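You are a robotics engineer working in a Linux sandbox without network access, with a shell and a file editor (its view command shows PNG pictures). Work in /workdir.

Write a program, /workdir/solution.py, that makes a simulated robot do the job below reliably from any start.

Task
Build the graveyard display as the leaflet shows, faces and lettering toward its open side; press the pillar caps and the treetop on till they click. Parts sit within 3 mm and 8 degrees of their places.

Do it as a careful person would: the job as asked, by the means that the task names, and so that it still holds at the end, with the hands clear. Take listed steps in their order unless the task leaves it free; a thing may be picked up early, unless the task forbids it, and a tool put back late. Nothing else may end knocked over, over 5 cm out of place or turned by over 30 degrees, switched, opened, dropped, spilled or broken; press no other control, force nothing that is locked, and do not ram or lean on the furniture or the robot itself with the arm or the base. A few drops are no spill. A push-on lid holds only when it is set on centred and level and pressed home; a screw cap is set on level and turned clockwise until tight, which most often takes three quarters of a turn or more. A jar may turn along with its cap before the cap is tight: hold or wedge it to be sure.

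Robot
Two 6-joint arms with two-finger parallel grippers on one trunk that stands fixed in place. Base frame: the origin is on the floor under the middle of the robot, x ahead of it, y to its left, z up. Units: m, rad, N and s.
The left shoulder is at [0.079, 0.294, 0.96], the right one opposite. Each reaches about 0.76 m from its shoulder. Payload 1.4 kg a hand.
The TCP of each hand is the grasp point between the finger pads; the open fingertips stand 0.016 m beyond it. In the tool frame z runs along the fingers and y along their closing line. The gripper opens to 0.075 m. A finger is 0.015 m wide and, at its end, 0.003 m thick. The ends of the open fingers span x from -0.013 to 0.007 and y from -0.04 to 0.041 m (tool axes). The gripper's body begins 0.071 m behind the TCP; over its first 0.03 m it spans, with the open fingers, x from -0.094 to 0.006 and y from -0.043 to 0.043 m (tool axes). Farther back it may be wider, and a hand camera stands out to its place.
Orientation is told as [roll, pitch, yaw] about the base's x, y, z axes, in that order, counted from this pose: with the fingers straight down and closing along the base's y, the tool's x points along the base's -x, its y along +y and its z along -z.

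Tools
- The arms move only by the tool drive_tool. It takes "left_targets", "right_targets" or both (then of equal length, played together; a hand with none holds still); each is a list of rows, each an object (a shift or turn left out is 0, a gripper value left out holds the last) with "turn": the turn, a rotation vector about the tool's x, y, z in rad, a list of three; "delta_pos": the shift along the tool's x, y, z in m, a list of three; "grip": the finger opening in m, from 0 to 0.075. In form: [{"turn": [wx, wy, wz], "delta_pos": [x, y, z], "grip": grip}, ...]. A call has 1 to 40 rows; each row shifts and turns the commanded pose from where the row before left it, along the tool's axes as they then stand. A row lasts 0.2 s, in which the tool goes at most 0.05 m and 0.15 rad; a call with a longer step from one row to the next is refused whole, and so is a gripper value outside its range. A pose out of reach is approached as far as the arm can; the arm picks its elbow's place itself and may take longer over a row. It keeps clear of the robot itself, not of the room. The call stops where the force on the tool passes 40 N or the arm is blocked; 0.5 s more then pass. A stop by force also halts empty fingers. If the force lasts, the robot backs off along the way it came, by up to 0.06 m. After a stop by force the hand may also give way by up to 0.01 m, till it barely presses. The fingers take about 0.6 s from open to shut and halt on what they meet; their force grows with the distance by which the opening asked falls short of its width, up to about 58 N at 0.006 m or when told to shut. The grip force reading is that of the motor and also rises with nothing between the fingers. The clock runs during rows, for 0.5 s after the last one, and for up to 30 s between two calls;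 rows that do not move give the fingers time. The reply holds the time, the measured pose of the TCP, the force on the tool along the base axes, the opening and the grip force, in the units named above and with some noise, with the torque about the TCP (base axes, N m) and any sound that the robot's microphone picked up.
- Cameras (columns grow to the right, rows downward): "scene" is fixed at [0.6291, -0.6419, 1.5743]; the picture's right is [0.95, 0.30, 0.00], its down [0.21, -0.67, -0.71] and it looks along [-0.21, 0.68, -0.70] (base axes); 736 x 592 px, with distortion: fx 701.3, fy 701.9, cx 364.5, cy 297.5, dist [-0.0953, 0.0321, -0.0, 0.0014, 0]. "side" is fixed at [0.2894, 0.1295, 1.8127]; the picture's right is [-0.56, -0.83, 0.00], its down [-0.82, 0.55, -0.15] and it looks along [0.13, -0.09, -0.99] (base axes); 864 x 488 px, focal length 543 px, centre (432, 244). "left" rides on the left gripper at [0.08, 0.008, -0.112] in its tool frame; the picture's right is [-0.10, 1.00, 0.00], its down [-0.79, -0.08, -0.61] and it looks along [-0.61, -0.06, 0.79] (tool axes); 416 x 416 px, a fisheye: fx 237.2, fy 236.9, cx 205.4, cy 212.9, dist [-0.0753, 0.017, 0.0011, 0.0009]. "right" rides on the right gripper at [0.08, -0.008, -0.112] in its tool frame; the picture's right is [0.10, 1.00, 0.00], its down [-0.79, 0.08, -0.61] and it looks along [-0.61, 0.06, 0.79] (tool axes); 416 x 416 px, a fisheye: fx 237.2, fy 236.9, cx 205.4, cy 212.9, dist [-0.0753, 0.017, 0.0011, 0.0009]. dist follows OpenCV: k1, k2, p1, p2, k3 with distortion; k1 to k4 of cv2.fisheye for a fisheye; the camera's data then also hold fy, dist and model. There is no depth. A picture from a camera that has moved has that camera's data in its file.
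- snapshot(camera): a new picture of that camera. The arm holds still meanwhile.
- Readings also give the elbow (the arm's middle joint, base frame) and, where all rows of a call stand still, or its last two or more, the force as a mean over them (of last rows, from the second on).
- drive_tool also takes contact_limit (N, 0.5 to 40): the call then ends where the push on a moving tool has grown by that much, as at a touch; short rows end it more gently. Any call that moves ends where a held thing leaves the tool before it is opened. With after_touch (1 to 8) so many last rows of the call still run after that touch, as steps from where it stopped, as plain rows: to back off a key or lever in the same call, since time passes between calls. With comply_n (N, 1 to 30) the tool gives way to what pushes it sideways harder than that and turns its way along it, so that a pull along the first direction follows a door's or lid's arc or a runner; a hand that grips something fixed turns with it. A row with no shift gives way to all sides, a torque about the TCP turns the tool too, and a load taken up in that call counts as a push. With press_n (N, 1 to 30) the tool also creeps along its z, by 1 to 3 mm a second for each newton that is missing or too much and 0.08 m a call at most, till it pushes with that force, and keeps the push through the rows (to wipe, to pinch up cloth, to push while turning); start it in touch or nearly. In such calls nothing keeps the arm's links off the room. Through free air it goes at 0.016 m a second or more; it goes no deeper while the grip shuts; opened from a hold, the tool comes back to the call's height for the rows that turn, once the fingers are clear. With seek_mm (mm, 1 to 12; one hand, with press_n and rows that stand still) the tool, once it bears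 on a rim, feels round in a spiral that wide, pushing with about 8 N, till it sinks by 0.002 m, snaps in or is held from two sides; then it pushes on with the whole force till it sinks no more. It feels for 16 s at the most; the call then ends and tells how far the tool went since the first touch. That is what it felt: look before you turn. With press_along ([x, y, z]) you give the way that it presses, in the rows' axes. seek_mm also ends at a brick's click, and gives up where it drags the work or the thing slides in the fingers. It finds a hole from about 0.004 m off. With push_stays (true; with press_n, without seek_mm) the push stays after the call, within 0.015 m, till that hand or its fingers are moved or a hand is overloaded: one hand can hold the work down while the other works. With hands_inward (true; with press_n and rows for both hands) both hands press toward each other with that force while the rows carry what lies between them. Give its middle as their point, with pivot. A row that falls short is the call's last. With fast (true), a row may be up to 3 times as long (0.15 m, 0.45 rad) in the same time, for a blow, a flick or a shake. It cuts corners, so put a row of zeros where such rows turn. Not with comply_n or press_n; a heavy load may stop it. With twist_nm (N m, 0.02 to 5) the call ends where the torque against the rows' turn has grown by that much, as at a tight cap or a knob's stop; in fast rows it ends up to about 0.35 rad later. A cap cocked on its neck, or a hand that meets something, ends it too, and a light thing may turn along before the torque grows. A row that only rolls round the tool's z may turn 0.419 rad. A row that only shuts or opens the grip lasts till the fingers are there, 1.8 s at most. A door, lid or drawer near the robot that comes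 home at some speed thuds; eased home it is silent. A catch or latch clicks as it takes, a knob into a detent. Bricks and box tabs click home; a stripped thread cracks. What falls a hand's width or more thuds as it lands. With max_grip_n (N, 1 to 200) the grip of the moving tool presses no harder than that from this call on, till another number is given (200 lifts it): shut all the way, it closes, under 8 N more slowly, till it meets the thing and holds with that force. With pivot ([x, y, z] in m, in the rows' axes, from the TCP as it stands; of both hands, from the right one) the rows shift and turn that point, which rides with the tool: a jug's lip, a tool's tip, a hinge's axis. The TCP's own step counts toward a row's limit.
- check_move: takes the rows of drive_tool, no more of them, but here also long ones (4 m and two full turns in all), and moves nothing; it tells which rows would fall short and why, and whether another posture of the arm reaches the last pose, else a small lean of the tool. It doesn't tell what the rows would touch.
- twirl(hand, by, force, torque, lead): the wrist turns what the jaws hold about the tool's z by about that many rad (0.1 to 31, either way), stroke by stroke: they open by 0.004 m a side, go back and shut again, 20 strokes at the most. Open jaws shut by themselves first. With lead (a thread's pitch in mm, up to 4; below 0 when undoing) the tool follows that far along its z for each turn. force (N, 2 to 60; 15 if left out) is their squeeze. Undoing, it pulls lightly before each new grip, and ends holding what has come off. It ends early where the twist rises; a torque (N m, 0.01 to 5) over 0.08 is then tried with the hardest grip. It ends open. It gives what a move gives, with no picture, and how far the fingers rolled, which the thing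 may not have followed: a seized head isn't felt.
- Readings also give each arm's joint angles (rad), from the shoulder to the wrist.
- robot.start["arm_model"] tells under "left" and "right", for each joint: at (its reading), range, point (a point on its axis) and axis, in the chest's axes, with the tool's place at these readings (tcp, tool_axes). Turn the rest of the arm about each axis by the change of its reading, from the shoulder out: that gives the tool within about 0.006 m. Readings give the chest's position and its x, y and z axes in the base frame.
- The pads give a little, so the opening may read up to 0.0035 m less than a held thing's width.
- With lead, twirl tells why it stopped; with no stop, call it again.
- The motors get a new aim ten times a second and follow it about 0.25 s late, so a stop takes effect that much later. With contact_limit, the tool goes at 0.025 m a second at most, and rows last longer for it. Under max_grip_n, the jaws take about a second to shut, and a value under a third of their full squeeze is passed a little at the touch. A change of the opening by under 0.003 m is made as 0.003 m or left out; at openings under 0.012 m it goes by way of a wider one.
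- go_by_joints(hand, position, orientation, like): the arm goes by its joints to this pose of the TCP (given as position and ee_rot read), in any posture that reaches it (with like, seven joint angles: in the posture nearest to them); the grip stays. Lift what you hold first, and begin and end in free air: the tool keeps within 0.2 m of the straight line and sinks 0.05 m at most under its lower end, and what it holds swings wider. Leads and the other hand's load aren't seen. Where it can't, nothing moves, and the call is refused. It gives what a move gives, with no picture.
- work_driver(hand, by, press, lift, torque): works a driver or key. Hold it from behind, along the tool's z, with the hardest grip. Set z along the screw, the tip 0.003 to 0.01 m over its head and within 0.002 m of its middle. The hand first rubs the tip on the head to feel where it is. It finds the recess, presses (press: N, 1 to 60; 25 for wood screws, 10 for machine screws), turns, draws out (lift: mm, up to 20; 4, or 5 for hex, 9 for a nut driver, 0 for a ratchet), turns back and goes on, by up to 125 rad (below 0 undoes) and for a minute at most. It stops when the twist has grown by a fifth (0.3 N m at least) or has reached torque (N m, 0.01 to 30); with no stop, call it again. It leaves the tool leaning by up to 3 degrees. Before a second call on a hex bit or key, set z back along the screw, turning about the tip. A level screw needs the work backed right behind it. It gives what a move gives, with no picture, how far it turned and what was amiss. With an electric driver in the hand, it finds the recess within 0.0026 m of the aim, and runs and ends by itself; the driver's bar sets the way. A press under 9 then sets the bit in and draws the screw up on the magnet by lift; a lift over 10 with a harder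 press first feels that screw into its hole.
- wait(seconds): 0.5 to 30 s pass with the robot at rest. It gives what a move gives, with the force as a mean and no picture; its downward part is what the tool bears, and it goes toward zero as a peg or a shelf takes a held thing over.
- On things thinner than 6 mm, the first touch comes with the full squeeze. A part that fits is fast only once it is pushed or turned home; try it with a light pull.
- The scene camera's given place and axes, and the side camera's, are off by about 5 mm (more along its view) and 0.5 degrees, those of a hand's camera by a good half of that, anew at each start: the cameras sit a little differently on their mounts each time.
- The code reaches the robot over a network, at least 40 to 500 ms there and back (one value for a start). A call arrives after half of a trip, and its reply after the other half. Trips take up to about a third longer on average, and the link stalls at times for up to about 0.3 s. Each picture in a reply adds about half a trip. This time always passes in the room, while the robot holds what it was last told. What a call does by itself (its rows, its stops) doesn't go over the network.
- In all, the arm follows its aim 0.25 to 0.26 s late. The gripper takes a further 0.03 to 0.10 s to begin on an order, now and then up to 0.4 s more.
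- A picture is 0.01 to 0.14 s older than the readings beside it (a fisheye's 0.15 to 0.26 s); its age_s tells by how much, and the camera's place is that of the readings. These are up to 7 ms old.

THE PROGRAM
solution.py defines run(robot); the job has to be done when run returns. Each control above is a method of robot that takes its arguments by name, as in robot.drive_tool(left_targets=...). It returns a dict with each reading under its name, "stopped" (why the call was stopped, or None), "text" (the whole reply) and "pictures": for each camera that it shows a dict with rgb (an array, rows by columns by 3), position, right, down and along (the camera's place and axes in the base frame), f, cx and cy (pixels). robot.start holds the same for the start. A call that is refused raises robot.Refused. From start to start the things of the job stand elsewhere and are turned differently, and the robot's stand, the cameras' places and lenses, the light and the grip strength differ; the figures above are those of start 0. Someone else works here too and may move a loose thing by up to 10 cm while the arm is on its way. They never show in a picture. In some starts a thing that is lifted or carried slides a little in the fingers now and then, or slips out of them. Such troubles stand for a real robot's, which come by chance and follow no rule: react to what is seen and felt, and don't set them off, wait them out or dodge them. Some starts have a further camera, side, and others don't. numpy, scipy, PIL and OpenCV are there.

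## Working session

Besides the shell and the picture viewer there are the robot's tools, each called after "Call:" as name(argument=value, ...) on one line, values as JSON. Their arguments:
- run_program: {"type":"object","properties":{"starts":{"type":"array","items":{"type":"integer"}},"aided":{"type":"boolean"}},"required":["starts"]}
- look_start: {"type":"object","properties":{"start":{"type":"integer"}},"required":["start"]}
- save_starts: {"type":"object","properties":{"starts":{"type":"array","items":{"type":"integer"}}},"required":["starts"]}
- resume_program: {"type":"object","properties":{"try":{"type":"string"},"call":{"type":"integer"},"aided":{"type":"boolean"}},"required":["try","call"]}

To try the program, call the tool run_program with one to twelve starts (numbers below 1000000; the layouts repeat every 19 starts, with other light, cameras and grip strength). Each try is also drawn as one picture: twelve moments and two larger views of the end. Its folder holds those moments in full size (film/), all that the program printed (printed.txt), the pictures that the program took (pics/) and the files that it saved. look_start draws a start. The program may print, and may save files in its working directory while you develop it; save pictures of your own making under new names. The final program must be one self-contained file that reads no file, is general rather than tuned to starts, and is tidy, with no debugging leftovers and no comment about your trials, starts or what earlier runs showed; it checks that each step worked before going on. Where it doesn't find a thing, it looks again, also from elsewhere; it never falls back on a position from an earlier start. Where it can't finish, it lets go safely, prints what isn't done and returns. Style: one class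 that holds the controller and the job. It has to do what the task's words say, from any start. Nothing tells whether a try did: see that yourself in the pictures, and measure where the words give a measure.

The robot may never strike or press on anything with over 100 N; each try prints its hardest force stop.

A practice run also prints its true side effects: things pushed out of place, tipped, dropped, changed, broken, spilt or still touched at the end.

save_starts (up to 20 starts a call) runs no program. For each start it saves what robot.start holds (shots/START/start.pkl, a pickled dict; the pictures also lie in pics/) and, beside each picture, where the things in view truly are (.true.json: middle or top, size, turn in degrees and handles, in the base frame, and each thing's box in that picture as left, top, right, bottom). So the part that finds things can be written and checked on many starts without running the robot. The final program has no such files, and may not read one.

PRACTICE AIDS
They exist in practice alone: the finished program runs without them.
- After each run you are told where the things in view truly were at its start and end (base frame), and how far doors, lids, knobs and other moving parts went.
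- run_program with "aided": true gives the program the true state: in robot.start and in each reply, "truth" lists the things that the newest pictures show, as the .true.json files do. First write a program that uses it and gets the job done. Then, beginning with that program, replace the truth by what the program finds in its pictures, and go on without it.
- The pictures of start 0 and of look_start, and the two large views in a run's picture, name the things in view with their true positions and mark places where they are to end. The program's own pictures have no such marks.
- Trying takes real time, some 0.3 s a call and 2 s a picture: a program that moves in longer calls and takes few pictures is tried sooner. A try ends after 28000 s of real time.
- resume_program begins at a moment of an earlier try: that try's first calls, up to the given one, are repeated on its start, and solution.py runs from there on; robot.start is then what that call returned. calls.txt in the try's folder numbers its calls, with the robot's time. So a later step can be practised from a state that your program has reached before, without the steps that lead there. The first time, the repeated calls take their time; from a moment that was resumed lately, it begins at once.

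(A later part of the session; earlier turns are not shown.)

```bash
cd /workdir && cat tools/off.py && (python tools/dry.py 0 1 2 3 4 5 6 7 8 > tmp/dryA.txt 2>&1 &) ; (python tools/dry.py 9 10 11 12 13 14 15 16 17 18 > tmp/dryB.txt 2>&1 &) ; cat src/h_handle.py
```

```text
# offline: exec(open('tools/off.py').read()); s=load('034_start1')
import os,glob,sys
os.environ['OPENBLAS_NUM_THREADS']='1'
exec(compile(''.join(open(f).read() for f in sorted(glob.glob('/workdir/src/[a-y]_*.py'))+['/workdir/tools/dev.py']),'/workdir/tmp/all.py','exec'))
open('/workdir/tmp/all.py','w').write(''.join(open(f).read() for f in sorted(glob.glob('/workdir/src/[a-y]_*.py'))+['/workdir/tools/dev.py']))
class NoRobot:
    start={}
    class Refused(Exception): pass
def load(run,n=None):
    fs=sorted(glob.glob(f'/workdir/runs/{run}/state_*.pkl')); f=fs[-1] if n is None else [x for x in fs if int(x[-8:-4])<=n][-1]
    print(f); return restored(Dev,NoRobot(),f)
import json
class Replay:
    """Gives the recorded pictures of a run by call number."""
    start={}
    class Refused(Exception): pass
    def __init__(s,run):
        d='/workdir/runs/'+run; snaps=[int(l.split()[0]) for l in open(d+'/calls.txt') if 'snapshot' in l]
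        fs=[f for f in sorted(glob.glob(d+'/pics/*.png'),key=lambda f:int(f.split('/')[-1].split('_')[0]) if f.split('/')[-1][0].isdigit() else 0) if '/000_' not in f and '_end' not in f]
        s.files=dict(zip(snaps[-len(fs):],fs)); s.at=0
    def snapshot(s,camera):
        f=s.files[s.at]; p=json.load(open(f[:-4]+'.json')); p['rgb']=cv2.imread(f)[...,::-1]; s.last=p
        if 'centre' in p: p['cx'],p['cy']=p['centre']
        return {'pictures':{camera:p}}
def shot(s,R,arm,n):
    s.robot.r=R; R.at=n; s.robot.n=n-1; return s.snapshot(arm)
def shot2(s,R,n):
    R.at=n; name='left' if 'left' in R.files[n] else 'right'; arm=s.arms[name=='right']; p=R.snapshot(name)['pictures'][name]
    arm.position=(inverse(arm_root(arm.side)) @ given_pose(p) @ inverse(CAMERA_MOUNTS[arm.side]))[:3,3]; arm.gap=.075; arm.way=np.zeros(6); s.wander(arm,.3); return shot(s,R,arm,n)
def true_of(st,word):
    T=json.load(open(glob.glob(f'/workdir/shots/{st}/pics/*scene.true.json')[0])); T=T['things'] if isinstance(T,dict) else T
    return [t for t in T if word in t['name']]
    # ------------------------------------------------------------ handling

    def travel(self, arm, tool, gap=None, rest=0):
        """Bring the tool to a pose by a clear route, setting the fingers on the way."""
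        goal = solve_arm(arm.side, inverse(arm.root.place) @ tool)[0]
        for strictness in (0.75, 0.6, 0.45, 0.3):
            postures = self.route(arm, goal, arm.gap if gap is None else gap, strictness)
            if postures is not None:
                break
        else:
            raise RuntimeError("no clear route")
        path, before = [], arm.angles
        for posture in postures[1:]:
            q = posture - arm.flaws[6:12]
            q = posture - flaw_table(arm.side, q, np.sign(q - before)) @ arm.flaws
            rows = int(np.max(np.abs(q - before) / [0.05, 0.06, 0.07, 0.1, 0.1, 0.1])) + 2
            path += [before + (q - before) * (0.5 - 0.5 * np.cos(np.pi * k / rows)) for k in range(1, rows + 1)]
            before = q
        arm.parked = False
        self.follow(arm, path, rest, **({} if gap is None else {"grip": gap}))
        if norm(self.where(arm)[:3, 3] - tool[:3, 3]) > 0.025:
            raise RuntimeError("the arm did not get through")

    def park(self, arm):
        if not arm.parked:
            self.travel(arm, pose((0.28, 0.45 * arm.side, 0.98), hand_turn(0, 15 * DEG)))
            arm.parked = True

    def retreat(self, arm):
        """Draw the hand up out of whatever stands on the table."""
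        if not arm.held and self.where(arm)[2, 3] < TABLE + 0.08:
            self.glide(arm, self.where(arm) @ pose(-Z * 0.025), 3)
        rise = TABLE + 0.11 + 0.03 * bool(arm.held) - self.where(arm)[2, 3]
        tools = np.array([shifted(self.where(arm), Z * share * rise) for share in (1, 0.75, 0.5, 0.25)])
        fitting = np.isfinite(self.strain(arm, tools)[1])
        if rise > 0.005 and fitting.any():
            self.glide(arm, tools[fitting.argmax()], 5)

    def check_room(self, arm, tool, gap, without):
        """Make sure that the arm can take this pose as things are known to stand now."""
        postures, strain = self.strain(arm, tool[None])
        if not np.isfinite(strain[0]) or self.room_for(arm, postures, gap, self.obstacles(without))[0] < -1.5 * MM:
            raise RuntimeError("there is no room for the hand")

    def widest(self, thing, move):
        """The widest useful opening with which the fingers get to a thing."""
        postures = self.strain(move.arm, self.stance(thing) @ move.grasp @ np.array([pose(-Z * back) for back in (0, 0.015, 0.03)]))[0]
        obstacles = self.obstacles([thing])
        room = self.room_for(move.arm, postures, move.opening, obstacles).min()
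        for extra in (10 * MM, 6 * MM, 3 * MM):
            if self.room_for(move.arm, postures, move.opening + extra, obstacles).min() > min(room - 0.2 * MM, (OPENING + extra) / 2):
                return min(move.opening + extra, WIDE)
        return move.opening

    def approach(self, arm, tool):
        """Bring the tool to a pose along its fingers, anew if it lands beside it. Tells whether it got there."""
        trim, back = np.zeros(3), -STAND_OFF * tool[:3, 2]
        for allowed in (2 * MM, 2.5 * MM, 3.2 * MM, 4.5 * MM):
            self.land(arm, shifted(tool, -trim), apply(tool, FINGERTIPS), back)
            error = (self.where(arm) - tool)[:3, 3]
            self.note("landed", difference(self.where(arm), tool), arm)
            if norm(error) < allowed:
                return True
            if norm(error) > 7 * MM:
                break
            trim += 0.4 * error
        self.glide(arm, shifted(tool, back), 4)
        return False

    def reach(self, thing, move):
        """Bring the fingers to a thing, after a last look at it."""
        arm, gap = move.arm, move.opening and self.widest(thing, move)
        self.park(self.other(arm))
        self.travel(arm, self.stance(thing) @ move.grasp @ pose(-Z * STAND_OFF), gap or None, 3)
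        if not gap:
            self.set_grip(arm, 0, max_grip_n=200)
            if arm.gap > 1.5 * MM:
                self.set_grip(arm, 30 * MM)
                raise RuntimeError("the fingers have shut on something")
        view = self.snapshot(arm)
        if thing is self.plinth or thing.parent is self.plinth:
            self.need_plinth(view)
        if thing is not self.plinth:
            self.loosen(thing, (0.5, 0.5, 0, 2 * (thing.parent is self.rack), 0, 1))
            self.find_again(view, thing, (6, 6, 2, 3, 3, 10))
        self.notice_gaps(view)
        tool = self.stance(thing) @ move.grasp
        self.check_room(arm, tool, gap, [thing, None if gap else self.seated.get("trunk")])
        if not self.approach(arm, tool):
            self.shake(thing)
            raise RuntimeError(f"the fingers do not get to the {thing.kind.name}")

    def shake(self, thing):
        """Allow that the fingers have pushed a thing aside or askew."""
        self.loosen(thing, (3, 3, 0, 0, 0, 3) if thing is self.plinth else (3, 3, 0.5, 5, 5, 6))

    def pinch(self, thing, move):
        arm = move.arm
        self.reach(thing, move)
        self.set_grip(arm, 0, max_grip_n=12 if move.leaning else 200)
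        self.note("grip", arm, move)
        if not -4.5 * MM < arm.gap - move.width < (12 if move.leaning else 4) * MM:
            self.release(arm, move.opening)
            self.shake(thing)
            raise RuntimeError(f"the fingers did not get the {thing.kind.name}")

    def take(self, thing, move):
        """Pinch a thing as the move says and lift it. A slanting pinch stays light until the thing is out of its slot."""
        arm = move.arm
        self.pinch(thing, move)
        start, across = self.where(arm), (self.stance(thing) @ move.held)[:3, 1]
        self.unseat(thing)
        self.attach(thing, arm)
        held = thing.place @ move.held
        middle = apply(held, move.spot)
        thing.place = shifted(turned_about(thing.place, middle, least_turn(held[:3, 1], Y)), -Y * middle[1])
        settled = thing.slot.start + np.array([1, 3, 5])
        self.covariance[settled] = self.covariance[:, settled] = 0
        arm.held, arm.pinch, thing.setbacks = thing, middle * [1, 0, 1], 0
        askew = 5 if move.leaning and thing.kind.name != "fence" else 0.7
        self.loosen(thing, (1.5, 0.25, 2.5, askew, 4, askew) if move.leaning else (0.3, 0.25, 0.3, 0.7, 1, 0.7), arm.pinch)
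        if move.leaning:
            self.draw_out(arm, across * (across @ start[:3, 2]))
        self.glide(arm, shifted(start, Z * move.lift), 5, 3)
        self.track_held(self.snapshot(arm))

    def draw_out(self, arm, slant):
        """Pull ever harder on a thing that a slanting pinch may jam in its slot, until it comes. Then hold it fast."""
        start, risen = self.where(arm), 0
        for force in np.arange(2, 16, 1.5):
            self.press(arm, self.readings_for(arm, shifted(start, Z * risen)), force * (Z + 0.5 * slant), apply(self.where(arm), arm.pinch))
            risen = (self.where(arm) - start)[2, 3]
            self.note("pull", force, arm.gap * 1e3, difference(self.where(arm), start) / UNITS)
            if risen > 12 * MM:
                break
        self.send(arm, [arm.command] * 3, grip=0, max_grip_n=200)

    def release(self, arm, gap):
        """Let go and draw the hand back along its fingers."""
        if arm.held:
            self.attach(arm.held, None)
            arm.held = None
        if gap:
            self.set_grip(arm, gap)
        self.glide(arm, self.where(arm) @ pose(-Z * STAND_OFF), 4, 3)

    def track_held(self, view):
        """Find how the held thing lies in the fingers now."""
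        arm, thing = view.arm, view.arm.held
        self.loosen(thing, (0.15, 0.03, 0.15, 0.1, 0.3, 0.1), arm.pinch)
        if arm.gap < 1.2 * MM:
            self.drop(arm)
        if self.screened(view, thing):
            return
        for slack in ((1, 0.1, 3, 0.5, 4, 0.5), (4, 0.5, 5, 3, 20, 3)):
            if self.track(view, thing, slack, arm.pinch):
                return
        raise RuntimeError(f"the {thing.kind.name} is not held as it should be")

    def put_down(self, thing, move):
        """Set the held thing on the table."""
        arm = move.arm
        goal = move.tool @ inverse(move.held)
        self.travel(arm, shifted(goal, Z * 0.03) @ inverse(thing.place), rest=3)
        view = self.snapshot(arm)
        self.loosen(thing, (0.15, 0.03, 0.15, 0.1, 0.3, 0.1), arm.pinch)
        self.track(view, thing, (1, 0.1, 3, 0.5, 4, 0.5), arm.pinch)
        self.glide(arm, shifted(goal, -Z * 0.5 * MM) @ inverse(thing.place), 6, 1, free=False)
        self.release(arm, move.width + OPENING)
        if lean_of(thing.place) < (thing.kind.rights + 8) * DEG:
            middle = apply(thing.place, thing.shape.middle)
            upright = turn(least_turn(thing.place[:3, 2], Z)) @ thing.place[:3, :3]
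            self.reset(thing, None, resting(thing.shape, upright, *middle[:2]), (2, 2, 0.1, 0.1, 0.1, 3))
        else:
            self.loosen(thing, (1.5, 1.5, 1, 3, 3, 4))
        self.find_again(self.snapshot(arm), thing, (6, 6, 1, 5, 5, 10))

    def seat_pose(self, seat):
        """Where a seat truly is, given how the parts that carry it stand."""
        place = self.where(getattr(self, seat.base)) @ seat.place
        tops = [apply(self.where(self.seated[name]), (0, 0, 0.06)) for name in seat.on if name in self.seated]
        if tops and len(tops) == len(seat.on):
            place[:2, 3] = np.mean(tops, 0)[:2]
        if len(tops) == 2:
            place[:3, :3] = rot_z(np.arctan2(*(tops[1] - tops[0])[1::-1]))
        return place

    def need_plinth(self, view):
        """Track the plinth in a view and tell whether it shows there. If it has been moved, all plans are void."""
        before = self.where(self.plinth)
        seen = self.watch_plinth(view)
        if self.plinth.lost or norm(self.where(self.plinth)[:3, 3] - before[:3, 3]) > 0.012:
            raise RuntimeError("the plinth is not where it was")
        return seen

    def sight_seat(self, arm, seat):
        """Look at the held thing and at what is to carry it."""
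        view = self.snapshot(arm)
        self.track_held(view)
        seen = self.need_plinth(view) if seat.base == "plinth" else self.track(view, getattr(self, seat.base), np.zeros(6))
        for name in seat.on:
            self.loosen(self.seated[name], (0.1, 0.1, 0, 0.15, 0.15, 0.3))
            if self.track(view, self.seated[name], (0.3, 0.3, 0.3, 1, 1, 2)):
                seen = True
            else:
                self.doubtful |= self.in_plain_sight(view, self.seated[name])
        if not seen and seat.base == "plinth":
            self.doubtful = True
            raise RuntimeError(f"the {seat.name}'s place is not in sight")

    def likely_gap(self, thing, seat, misses):
        """The shift from the seat that is most likely to fit, given the tool poses that did not."""
        base = getattr(self, seat.base)
        slope = both(self.where(base)[:3, :3]) @ self.relate(base, thing)[1]
        spread = (slope @ self.covariance @ slope.T)[:2, :2]
        grid = np.stack(np.meshgrid(*[np.arange(-24, 25) * 0.25 * MM] * 2), -1)
        belief = 0
        for share, wider in ((0.7, spread + np.eye(2) * (0.35 * MM) ** 2), (0.3, 6 * spread + np.eye(2) * (0.8 * MM) ** 2)):
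            belief += share / np.sqrt(np.linalg.det(wider)) * np.exp(-0.5 * np.sum(grid @ np.linalg.inv(wider) * grid, -1))
        middle = self.seat_pose(seat)[:2, 3]
        for miss in misses:
            tried = (self.where(base) @ miss @ thing.place)[:2, 3] - middle
            belief *= 1 - 0.6 * np.exp(-0.5 * np.sum((grid - tried) ** 2, -1) / (0.55 * MM) ** 2)
        return np.r_[grid.reshape(-1, 2)[blurred(belief, 2.5).argmax()], 0]

    def insert(self, thing, seat, move):
        """Lower the held thing into its seat. Where it meets the rim, lift it and try again."""
        arm, base = move.arm, getattr(self, seat.base)
        spin = pose(rotation=self.seat_pose(seat)[:3, :3].T @ (move.tool @ inverse(move.held))[:3, :3])

        def tool(height, aside=np.zeros(3)):
            return shifted(self.seat_pose(seat) @ spin, aside + Z * height) @ inverse(thing.place)

        def offset():
            return self.where(thing)[:3, 3] - self.seat_pose(seat)[:3, 3]

        def lower(height, rows, rest=1):
            self.glide(arm, shifted(aim, Z * (height - offset()[2] + (self.where(arm) - aim)[2, 3])), rows, rest, free=False)

        def sink():
            """Go down by stages for as long as the thing follows, then see that it has not just slid in the fingers."""
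            while True:
                before = offset()[2]
                lower(max(before - 13 * MM, -4 * MM), 4, 2)
                if not 2 * MM < offset()[2] < before - 5 * MM:
                    break
            self.track_held(self.snapshot(arm))
            self.note("down", offset(), aside, seat, arm)
            return ((offset()[2] < max(5 * MM, 0.35 * rim) or seat.clicks) and norm(offset()[:2]) < 5 * MM
                    and lean_of(self.where(thing)) < 12 * DEG)

        rim = seat.depth
        self.travel(arm, tool(rim + HOVER), rest=3)
        self.sight_seat(arm, seat)
        self.check_room(arm, tool(0), move.width, [thing])
        trim, gain, misses = np.zeros(3), 0.8, []
        for attempt in range(18):
            looking = attempt % 6 == 0
            height = rim + (7 if looking else 0.5) * MM
            aside = self.likely_gap(thing, seat, misses)
            aim = tool(height, aside - trim)
            self.land(arm, aim, self.seat_pose(seat)[:3, 3] + Z * height, Z * 12 * MM, 3 if looking else 1)
            error = (offset() - aside - Z * height) * [1, 1, looking]
            self.note("hover", offset(), aside, seat, arm)
            trim, gain = trim + gain * error, max(0.3, gain / (1 + gain))
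            if looking:
                self.sight_seat(arm, seat)
            elif norm(error) < 1.8 * MM:
                misses.append(self.relate(base, arm)[0])
                lower(max(rim - 7 * MM, -2 * MM), 4)
                misses.append(self.relate(base, arm)[0])
                self.note("try", offset(), aside, seat, arm)
                if seat.kind.name == "cap":
                    thing.fast = offset()[2] < rim - 1.5 * MM and self.click(arm, thing.place[:3, 3], self.where(thing)[:3, 3])
                    if thing.fast:
                        return
                elif offset()[2] < rim - 3 * MM:
                    if sink():
                        return
                    lower(rim + 3 * MM, 3)
                    self.check_room(arm, tool(0), move.width, [thing])
                elif len(misses) <= 2:
                    touching = self.relate(base, thing)[0]
                    touching[2, 3] += rim - 0.7 * MM - offset()[2]
                    self.fuse([sighting(base, thing, touching, np.diag([0, 0, (0.7 * MM) ** -2, 0, 0, 0]))])
        self.glide(arm, tool(rim + HOVER), 3)
        thing.setbacks, self.doubtful = thing.setbacks + 1, self.doubtful or bool(seat.on)
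        raise RuntimeError(f"the {thing.kind.name} does not go in")

    def click(self, arm, tip, over, hardest=34):
        """Press down ever harder with a point of the tool, keeping it over a point, for as long as something resists.

        Tells whether something clicked."""
        start = shifted(self.where(arm), (over - apply(self.where(arm), tip)) * [1, 1, 0])
        point, trim, heard = apply(start, tip), np.zeros(3), self.clicks
        for force in range(6, hardest + 1, 4):
            drift = apply(self.where(arm), tip) - point
            if norm(drift) > (8 + 0.2 * force) * MM:
                break
            trim -= 0.6 * drift * [1, 1, 0]
            reply = self.press(arm, self.readings_for(arm, shifted(start, trim + drift * Z)), -Z * force, point)
            self.note("press", force, (apply(self.where(arm), tip) - point) / MM, arm.force, reply["stopped"], self.clicks - heard)
            if self.clicks > heard or reply["stopped"]:
                break
        self.press(arm, arm.angles, np.zeros(3), point)
        return self.clicks > heard

    def place(self, thing, seat, move):
        """Put the held thing into a seat, let go and see how it stands."""
        arm, base = move.arm, getattr(self, seat.base)
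        self.insert(thing, seat, move)
        self.release(arm, move.width + OPENING)
        loose = seat.clicks and not thing.fast
        place = inverse(self.where(base)) @ pose(self.seat_pose(seat)[:3, 3] + Z * 3 * MM * loose, rot_z(yaw_of(thing.place)))
        self.reset(thing, base, place, (0.7, 0.7, 2, 2, 2, 3) if loose else (0.3, 0.3, 0.3, 1, 1, 2))
        view = self.snapshot(arm)
        self.watch_plinth(view)
        expected, known = thing.place, self.covariance.copy()
        if not (self.track(view, thing, (3, 3, 5, 6, 6, 6)) and self.sits(thing, seat)):
            thing.place, self.covariance, self.doubtful = expected, known, True
        self.note("placed", thing, seat, not self.doubtful)
        if seat.base == "plinth":
            self.seated[seat.name] = thing

    def sits(self, thing, seat):
        """Whether a part is in its seat; one that is yet to be pressed on may still stand higher."""
        place, goal = self.where(thing), self.seat_pose(seat)
        step = (place[:3, 3] - goal[:3, 3]) / MM
        spin = wrap(yaw_of(place) - yaw_of(goal), 2 * np.pi / thing.kind.turns)
        if seat.clicks:
            return thing.fast or norm(step[:2]) < 3 and step[2] < 7
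        return (thing.faced and norm(step[:2]) < 2.8 and -4 < step[2] < 2.5 and lean_of(place) < 7 * DEG
                and (thing.kind.turns == ROUND or abs(spin) < (5 if thing.kind.name in ("doll", "ghost") else 10) * DEG))

    def carry(self, things, goals=None, seat=None):
        """Make the next move toward bringing one of the things to a goal pose, or out of the way."""
        self.busy = things[0]
        move = self.plan(things, goals, seat)
        if not move and self.busy.failures and self.busy.parent not in self.arms:
            move = self.make_room(things, goals, seat)
        if not move and self.busy.parent in self.arms:
            move = self.any_way_down(self.busy)
        if not move:
            raise RuntimeError(f"no way to move the {self.busy.kind.name}")
        thing = self.busy = move.thing
        self.note("plan", thing, seat.name if seat else "aside " + thing.kind.name, move)
        if not move.arm.held:
            self.take(thing, move)
            slip = difference(inverse(thing.place), move.held)
            if norm(slip[:3]) > 6 * MM or norm(slip[3:]) > 8 * DEG:
                return
        if move.seat:
            self.place(thing, move.seat, move)
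        else:
            self.put_down(thing, move)

    def press_treetop(self, seat):
        """Press the treetop on with the shut fingers in its fork, holding the trunk upright."""
        tree = self.busy = self.seated[seat.name]
        options, obstacles = [], self.obstacles([tree, self.seated["trunk"]])
        for arm in self.arms:
            tools = self.where(tree) @ FORK_PRESSES
            postures, strain = self.strain(arm, np.array([tools, tools @ pose(-Z * STAND_OFF)]))
            costs = strain.max(0) + np.where(self.room_for(arm, postures[0], 0, obstacles) > 2 * MM, 0, np.inf)
            costs += 0.4 * (np.arange(len(tools)) > 1) + self.chance.exponential(0.3 * tree.failures, len(tools))
            options += [Record(arm=arm, grasp=grasp, opening=0, cost=cost) for grasp, cost in zip(FORK_PRESSES, costs)]
        move = min(options, key=lambda move: move.cost)
        if not np.isfinite(move.cost):
            raise RuntimeError("the treetop is out of reach")
        self.note("fork", move.arm.name, move.cost)
        self.reach(tree, move)
        home = pose((self.where(self.plinth) @ seat.place)[:3, 3], rot_z(yaw_of(self.where(tree))))
        tree.fast |= self.click(move.arm, FINGERTIPS, apply(home, FORK), 10 if tree.fast else 34)
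        self.release(move.arm, 0)
        self.reset(tree, self.plinth, inverse(self.where(self.plinth)) @ home, (1.5, 1.5, 0.5 if tree.fast else 2.5, 2, 2, 3))
        view = self.snapshot(move.arm)
        self.watch_plinth(view)
        if not self.track(view, tree, (6, 6, 2, 6, 6, 8)) and not tree.fast:
            self.lose(tree)
        self.note("placed", tree, seat, tree.fast)
        if not self.done(seat):
            self.doubtful = True
            raise RuntimeError("the treetop is not on yet")
```

```bash
cd /workdir && cat src/g_plan.py
```

```text
    # ------------------------------------------------------------ planning

    def obstacles(self, without=()):
        """All that an arm must keep clear of, but for the table's top and the other arm.

        The more often the task in hand has failed, the closer the hand may come; it may even brush the kit's own parts."""
        leeway = min(self.busy.failures if self.busy else 0, 5) * 0.5 * MM
        out, margin = [make_obstacle(BEAM, np.eye(4), 0.01 - 4 * leeway)], max(5 * MM - 6 * leeway, 0)
        if not self.rack.lost:
            out.append(make_obstacle(FURNITURE, self.where(self.rack), margin))
        return out + [make_obstacle(thing.kind.bulk, self.where(thing), margin if thing is self.leaflet else -leeway)
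                      for thing in self.things if thing not in without and not thing.lost]

    def other(self, arm):
        return self.arms[arm is self.arms[0]]

    def arm_obstacle(self, arm, posture, gap, margin):
        middles, radii = self.arm_balls(arm, posture[None], gap, False)
        corners = middles[:, 0].T[:, None] + radii[:, None, None] * np.vstack([np.eye(3), -np.eye(3)])
        return make_obstacle(model([solid(corners.reshape(-1, 3) / MM, "hand")]), np.eye(4), margin)

    @staticmethod
    def posture(arm):
        return arm.angles + flaw_table(arm.side, arm.angles, arm.way) @ arm.flaws

    @staticmethod
    def arm_balls(arm, postures, gap, fine, load=None):
        frames = arm.root.place @ arm_frames(arm.side, postures)
        groups = LINK_BALLS + [(6, hand_balls([arm.side], gap, fine))]
        if load is not None:
            groups.append((6, np.c_[load, np.zeros(len(load))]))
        return (np.concatenate([carried(frames[:, link], balls) for link, balls in groups], 2),
                np.concatenate([balls[:, 3] for _, balls in groups]).astype(np.float32))

    def room_for(self, arm, postures, gap, obstacles, fine=True, load=None, horizon=0.012):
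        """The room that the arm has in each posture. The fingertips may come closer to the table than to things."""
        middles, radii = self.arm_balls(arm, postures, gap, fine, load)
        heights = middles[2] - radii - TABLE
        over_table = np.where((radii > 0) | (not fine), heights, np.minimum(3 * heights + MM, heights + 6 * MM)).min(1)
        from_root = (np.hypot(*(middles[:2, :, 13:] - arm.root.place[:2, 3, None, None])) - radii[13:] - 0.085).min(1)
        return np.min([over_table, from_root, clearance(middles, radii, obstacles, horizon)], 0)

    @staticmethod
    def strain(arm, tools):
        """Postures for tool poses, and a cost that grows without bound toward the ends of the arm's range."""
        postures, spare = solve_arm(arm.side, inverse(arm.root.place) @ tools)
        margin = np.minimum(postures - JOINT_LOW - np.maximum(arm.flaws[6:12], 0),
                            JOINT_HIGH - postures + np.minimum(arm.flaws[6:12], 0)).min(-1)
        with np.errstate(divide="ignore"):
            slack = np.maximum(spare - 0.3 * MM, 0)
            return postures, 0.05 / np.maximum(margin - 0.03, 0) + 0.08 / np.sqrt(slack) + (7 * MM / (slack + MM)) ** 2

    def stance(self, thing):
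        """The pose by which a thing is taken: a panel that leans in the rack counts as upright under its top."""
        place = self.where(thing)
        return turned_about(place, apply(place, Z * 0.039), least_turn(place[:3, 2], Z)) if thing.parent is self.rack else place

    def grasps_for(self, thing):
        grasps, arm = grasp_table(thing.kind), thing.parent
        return with_hold(grasps, inverse(thing.place), arm.gap + MM, arm.pinch) if arm in self.arms else grasps

    def odd_grasps(self, thing):
        """The usual pinches, and more that are made up from random attitudes in which the hand gets to the thing."""
        place, chance, count, kind, usual = self.stance(thing), self.chance, 20000, thing.kind, grasp_table(thing.kind)
        families = [([tool] * 2, width, spot) for tool, width, spot in zip(usual.tools[:, 0], usual.widths, usual.spots)]
        obstacles, tools = self.obstacles([thing]), np.tile(np.eye(4), (count, 1, 1))
        pinches = list(product(kind.pinches, pad_spots(kind)[::2]))
        for arm, level in product(self.arms, (False, True)):
            outward = place[:3, 3] - arm.root.place[:3, 3]
            if level:
                angles = chance.normal((0, -1.28, 0), (0.2, 0.08, 0.15), (count, 3))
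            else:
                angles = np.c_[chance.normal(size=count) * chance.choice([0.3, 1.3], count), -chance.uniform(-0.3, 1.5, count),
                               chance.uniform(-2, 2, count) * chance.choice([0.3, 1], count)]
            angles[:, 0] += np.arctan2(outward[1], outward[0])
            tools[:, :3, :3] = place[:3, :3].T @ Rotation.from_euler("ZYZ", angles).as_matrix() @ DOWNWARD
            for (middle, yaw, width), spot in product(kind.tips, [PAD_EDGE]) if level else pinches:
                middle, gaps = np.multiply(middle, MM), np.full(count, width * MM + OPENING)
                tools[:, :3, 3] = middle - tools[:, :3, :3] @ spot
                lines = settled_lines(kind, yaw, tools[:, :3, 1])
                postures, strain = self.strain(arm, place @ tools)
                kept = np.flatnonzero((np.sum(lines * tools[:, :3, 1], 1) > np.cos((14 if kind.rights or level else 38) * DEG))
                                      & ((tools[:, 2, 0] < -0.85) | (not level)) & (strain < 30)
                                      & (lowest_of_hand(place @ tools, gaps) > TABLE))[:700]
                if len(kept):
                    for k in kept[self.room_for(arm, postures[kept], gaps[0], obstacles, False) > MM][:400 // len(kind.pinches)]:
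                        settled = turned_about(tools[k], middle, least_turn(tools[k, :3, 1], lines[k]))
                        families.append(([settled, tools[k].copy()], width * MM, spot))
        return make_grasps(kind, families)

    def make_station(self, grasps, place, care=1.0, extra=0.0, source=False, seat=None):
        """A pose at which a thing is taken up or put down, with hopeful costs of all grasps of both arms there."""
        tools = place @ grasps.tools
        slant = np.abs((place @ grasps.held)[..., 2, 1])
        hopeful = (slant < (0.3 if seat and not source else 0.65)) & (tools[..., 2, 2] < -0.15) & (source | ~grasps.leaning)
        tools = tools[hopeful]
        shared = ((grasps.costs + extra + 12 * slant)[hopeful] + care * 2.5 * (1 + tools[:, 2, 2])
                  + np.where(lowest_of_hand(tools, grasps.openings[hopeful]) < TABLE, np.inf, 0))
        if seat and not source:
            shared += 5 * (tools[:, 2] @ CAMERA_MOUNTS[1][:, 3] + seat.depth + 0.007 < TABLE + LOW_VIEW)
        if seat and seat.name == "treetop" and not source:
            shared += 5 * (np.linalg.norm(tools[:, :2] @ CAMERA_MOUNTS[1][:, 3] - place[:2, 3], axis=1) < 0.025)
        if seat and seat.kind.name == "cap" and not source:
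            overhang = np.linalg.norm(tools[:, :2] @ (-0.044, 0, -0.24, 1) - place[:2, 3], axis=1)
            shared += np.where(overhang < 0.08, (overhang / 0.06) ** 4, np.inf)
        costs = np.full((2,) + hopeful.shape, np.inf, np.float32)
        for row, arm in zip(costs, self.arms):
            row[hopeful] = shared + care * self.strain(arm, tools)[1]
        return Record(place=place, costs=costs, checked=np.isinf(costs), best=costs.min(2), settles=None, seat=seat,
                      rise=max(STAND_OFF, seat.depth + HOVER) if seat else STAND_OFF)

    def source_station(self, thing, grasps):
        """The station at which a thing is now. After failures chance has a say in the grasp."""
        seat = next((seat for seat in SEATS if seat.kind is thing.kind and self.occupant(seat) is thing), None)
        whims = self.chance.exponential(0.6 * thing.failures, (len(grasps.costs), 1))
        station = self.make_station(grasps, self.stance(thing), 0.5, whims, True, seat)
        for index, arm in enumerate(self.arms):
            if arm.held is thing:
                station.costs[:], station.checked[:] = np.inf, True
                station.costs[index, 0, 0] = 0
                station.best = station.costs.min(2)
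        return station

    def check_station(self, station, grasps, index, beyond, obstacles):
        """Replace the most promising hopeful costs of one arm at a station by true ones."""
        arm = self.arms[index]
        promise = np.where(station.checked[index], np.inf, station.costs[index] + beyond[:, None]).ravel()
        chosen = np.argsort(promise)[:40]
        families, variants = np.unravel_index(chosen[np.isfinite(promise[chosen])], grasps.costs.shape)
        for opening in np.unique(grasps.openings[families, variants]):
            at = tuple(k[grasps.openings[families, variants] == opening] for k in (families, variants))
            ways = approaches(station.place @ grasps.tools[at], station.rise)
            postures, strain = self.strain(arm, ways)
            room = self.room_for(arm, postures.reshape(-1, 6), opening, obstacles).reshape(len(ways), -1).min(0)
            with np.errstate(divide="ignore"):
                station.costs[index][at] += 3 * MM / np.maximum(room - 0.7 * MM, 0) - 0.26 + 0.2 * (strain.max(0) - strain[0])
            station.checked[index][at] = True
        station.best = station.costs.min(2)

    def free_spots(self, thing, obstacles):
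        """Roomy spots on the table: one near each arm and one between them."""
        grid = np.stack(np.meshgrid(np.arange(-0.08, 0.48, 0.01), np.arange(-0.205, 0.05, 0.01), [0.008]), -1)
        points = apply(self.where(self.rack), grid.reshape(-1, 3))
        room = clearance(points.T[..., None], np.zeros(1), obstacles + self.reserved, 0.07) - thing.shape.radius
        spots = []
        for wish in ((0.42, 0.2), (0.42, -0.2), (0.38, 0.0)):
            score = np.where(room > 0.008, room - 0.2 * np.linalg.norm(points[:, :2] - wish, axis=1), -np.inf)
            for spot in spots:
                score[np.linalg.norm(points[:, :2] - spot, axis=1) < 0.05] = -np.inf
            if np.isfinite(score.max()):
                spots.append(points[score.argmax(), :2])
        return spots

    def stopovers(self, thing, grasps, obstacles):
        """Stations where the thing can be set down and taken anew: on the table or, for a fence, in the rack."""
        kind, stations = thing.kind, []
        if kind.name == "fence":
            return [self.make_station(grasps, self.seat_pose(slot), seat=slot) for slot in SLOTS
                    if slot.kind is kind and not self.occupant(slot)]
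        now, held = self.where(thing)[2, :3], thing.parent in self.arms
        ups = [Z] + (kind.rests[1:] if held or now[2] < -0.5 else [now] if now[2] < 0.9 else [])
        for x, y in self.free_spots(thing, obstacles):
            for up in ups:
                for yaw in np.arange(0, 360 / kind.turns if up is Z else 360, 30) * DEG:
                    place = resting(thing.shape, rot_z(yaw) @ turn(least_turn(up, Z)), x, y)
                    stations.append(self.make_station(grasps, place, 0.5, 3.0 * (kind.name == "cross") if up is Z else 0.5))
                if up is Z and now[2] < 0.5 and kind.rights:
                    upright = stations[-1]
                    for yaw in np.arange(0, 360, 30) * DEG:
                        for lean in np.array([X, Y][:1 if kind.turns == ROUND else 2]) * kind.rights * DEG:
                            stations.append(self.make_station(grasps, resting(thing.shape, rot_z(yaw) @ turn(lean), x, y), 0.5, 1.0))
                            stations[-1].settles = upright
        return stations

    def plan(self, things, goals=None, seat=None, ignored=()):
        """The first move of the cheapest way to bring one of the things to a goal pose or else to any free spot."""
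        moves = []
        for indirect, odd, enough in ((False, False, 7), (True, False, 14), (True, True, 0)):
            for thing in things:
                if odd and thing.parent in self.arms:
                    continue
                grasps = self.odd_grasps(thing) if odd else self.grasps_for(thing)
                stops = self.stopovers(thing, grasps, self.obstacles([thing])) if indirect or goals is None else []
                ends = stops if goals is None else [self.make_station(grasps, goal, seat=seat) for goal in goals]
                move = ends and self.cheapest(grasps, self.source_station(thing, grasps), stops * indirect, ends,
                                              self.obstacles([thing, *ignored]))
                if move:
                    move.thing = thing
                    moves.append(move)
            if min((move.cost for move in moves), default=np.inf) < enough + 7 * (goals is None):
                break
        return min(moves, key=lambda move: move.cost, default=None)

    def make_room(self, things, goals, seat):
        """A move that takes a loose part out of the way of the hand that is to fetch one of the things."""
        ends = np.array([self.where(things[0])] + ([self.seat_pose(seat)] if seat else []))[:, :3, 3]
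        loose = [thing for thing in self.parts if not thing.lost and thing not in [*things, *self.seated.values()]]
        loose.sort(key=lambda thing: np.linalg.norm(ends - self.where(thing)[:3, 3], axis=1).min())
        for count in (1, 2, 4, 8):
            move = self.plan(things, goals, seat, loose[:count])
            if move:
                postures = self.strain(move.arm, approaches(np.array([self.stance(move.thing) @ move.grasp, move.tool]), move.lift))[0]
                blockers = [thing for thing in loose[:count] if self.room_for(move.arm, postures.reshape(-1, 6), move.opening, [
                    make_obstacle(thing.kind.bulk, self.where(thing))]).min() < 2 * MM]
                self.reserved += [self.arm_obstacle(move.arm, posture, move.opening, 0.01) for posture in postures[0]]
                return self.plan(blockers) if blockers else move
        return None

    def any_way_down(self, thing):
        """A move that lays a held thing on the table in whatever attitude leaves it least far to fall."""
        arm, obstacles, count, moves = thing.parent, self.obstacles([thing]), 6000, []
        tools, gaps = np.tile(np.eye(4), (count, 1, 1)), np.full(count, arm.gap + OPENING)
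        tools[:, :3, :3] = Rotation.random(count, random_state=self.chance).as_matrix()
        places = tools @ thing.place
        lowest = np.minimum((places[:, 2, :3] @ thing.shape.corners.T).min(1) + places[:, 2, 3], lowest_of_hand(tools, gaps) - 2 * MM)
        middles = places[:, :3] @ np.r_[thing.shape.middle, 1]
        for x, y in self.free_spots(thing, obstacles):
            tools[:, :3, 3] = np.c_[x - middles[:, 0], y - middles[:, 1], TABLE - lowest]
            postures, strain = self.strain(arm, approaches(tools, STAND_OFF))
            costs = strain.max(0) + 200 * (middles[:, 2] - lowest) + 2 * tools[:, 2, 2]
            for k in np.argsort(costs)[:30]:
                if np.isfinite(costs[k]) and self.room_for(arm, postures[:, k], gaps[0], obstacles).min() > 2 * MM:
                    moves.append(Record(arm=arm, thing=thing, cost=costs[k], seat=None, tool=tools[k].copy(), width=arm.gap,
                                        held=inverse(thing.place)))
        return min(moves, key=lambda move: move.cost, default=None)

    def cheapest(self, grasps, source, stops, ends, obstacles):
        for _ in range(60):
            layers = [(ends, np.zeros(len(ends)))]
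            onward = [np.min([end.best for end in ends], 0)]
            for _ in range(3 if stops else 0):
                layers.append((stops, np.array([((stop.settles or stop).best + onward[-1]).min() + 2 for stop in stops])))
                onward.append(np.min([stop.best + value for stop, value in zip(*layers[-1])], 0))
            totals = [(source.best + cost).min() for cost in onward]
            if not np.isfinite(min(totals)):
                return None
            station, moves, sure = source, [], True
            for level in range(int(np.argmin(totals)), -1, -1):
                index, family = np.unravel_index((station.best + onward[level]).argmin(), station.best.shape)
                stations, values = layers[level]
                target = stations[np.argmin([other.best[index, family] for other in stations] + values)]
                taking, putting = (s.costs[index, family].argmin() for s in (station, target))
                move = make_move(self.arms[index], grasps, family, taking)
                move.cost, move.lift, move.seat = min(totals), station.rise, target.seat
                move.tool = target.place @ grasps.tools[family, putting]
                moves.append(move)
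                for one, variant, beyond in ((station, taking, onward[level]), (target, putting, station.best)):
                    if not one.checked[index, family, variant]:
                        sure = False
                        self.check_station(one, grasps, index, beyond[index], obstacles)
                station = target.settles or target
            if sure:
                return moves[0]
        return None

    def waypoints(self, arm, ends):
        """Random postures to pass through between two others, with the hand drawn back, up and in."""
        share, lift, fold = self.chance.random((3, 130, 1))
        nodes = ends[0] + np.clip(2 * share - 0.5, 0, 1) * (ends[1] - ends[0])
        tools = arm_frames(arm.side, nodes[:60])[:, 6]
        inward = -tools[:, :3, 3] * [1, 1, 0] / np.linalg.norm(tools[:, :2, 3], axis=1, keepdims=True)
        back, rise, drawn = self.chance.random((3, 60, 1)) ** 2
        tools[:, :3, 3] += 0.14 * rise * Z + 0.16 * drawn * inward - 0.06 * back * tools[:, :3, 2]
        nodes += lift ** 2 * [0, -0.9, 0, 0, 0, 0] + (1.3 * fold - 0.3) * lift * [0, -0.4, 0.9, -0.6, 0, 0]
        nodes[:60] = solve_arm(arm.side, tools)[0]
        nodes[100:] += self.chance.normal(size=(30, 6)) * [0.2, 0.1, 0.1, 0.3, 0.3, 0.4]
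        return np.clip(nodes, JOINT_LOW + 0.12, JOINT_HIGH - 0.12)

    def route(self, arm, goal, gap, strictness):
        """Postures that lead to the goal posture clear of everything, or None."""
        ends, other = np.array([self.posture(arm), goal]), self.other(arm)
        obstacles = self.obstacles([arm.held]) + [self.arm_obstacle(other, self.posture(other), other.gap, 0.03)]
        load = apply(arm.held.place, arm.held.kind.points) if arm.held else None
        weights = np.array([0.5, 0.5, 0.4, 0.25, 0.2, 0.08])

        def room_at(postures, late):
            """The room in each posture, with the fingers as they are now or, late on the way, as they are to be."""
            room = np.zeros(len(postures))
            for chosen, width in ((~late, arm.gap), (late, gap)):
                if chosen.any():
                    room[chosen] = self.room_for(arm, postures[chosen], width, obstacles, False, load, 0.03)
            return room

        def lack(postures):
            """How much of the wanted room each posture lacks; no end of it where there is too little."""
            distances = np.linalg.norm((postures[:, None] - ends) * weights, axis=-1)
            wanted = np.minimum(0.028, (at_ends + 0.35 * distances).min(1))
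            room = room_at(postures, distances[:, 1] < distances[:, 0])
            return np.where(room < np.minimum(strictness * wanted, wanted) - 2.5 * MM, 100, np.maximum(wanted - room, 0))

        at_ends = room_at(ends, np.array([False, True]))
        nodes = self.waypoints(arm, ends)
        nodes = np.vstack([ends, nodes[lack(nodes) < 0.03 * (1 - strictness)]])
        lengths = np.linalg.norm((nodes[:, None] - nodes) * weights, axis=-1)
        costs, unchecked = lengths + 0.04, np.ones(lengths.shape, bool)
        for tries in range(100):
            total, before = shortest_path(costs + 0.01 * tries * unchecked, indices=1, return_predecessors=True)
            if total[0] > 100:
                return None
            path = [0]
            while path[-1] != 1:
                path.append(before[path[-1]])
            legs = [leg for leg in zip(path, path[1:]) if unchecked[leg]]
            if not legs:
                return nodes[path]
            for a, b in legs:
                postures = np.linspace(nodes[a], nodes[b], int(lengths[a, b] / 0.012) + 2)
                costs[a, b] = costs[b, a] = costs[a, b] + 15 * lack(postures).max()
                unchecked[a, b] = unchecked[b, a] = False
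        return None
```

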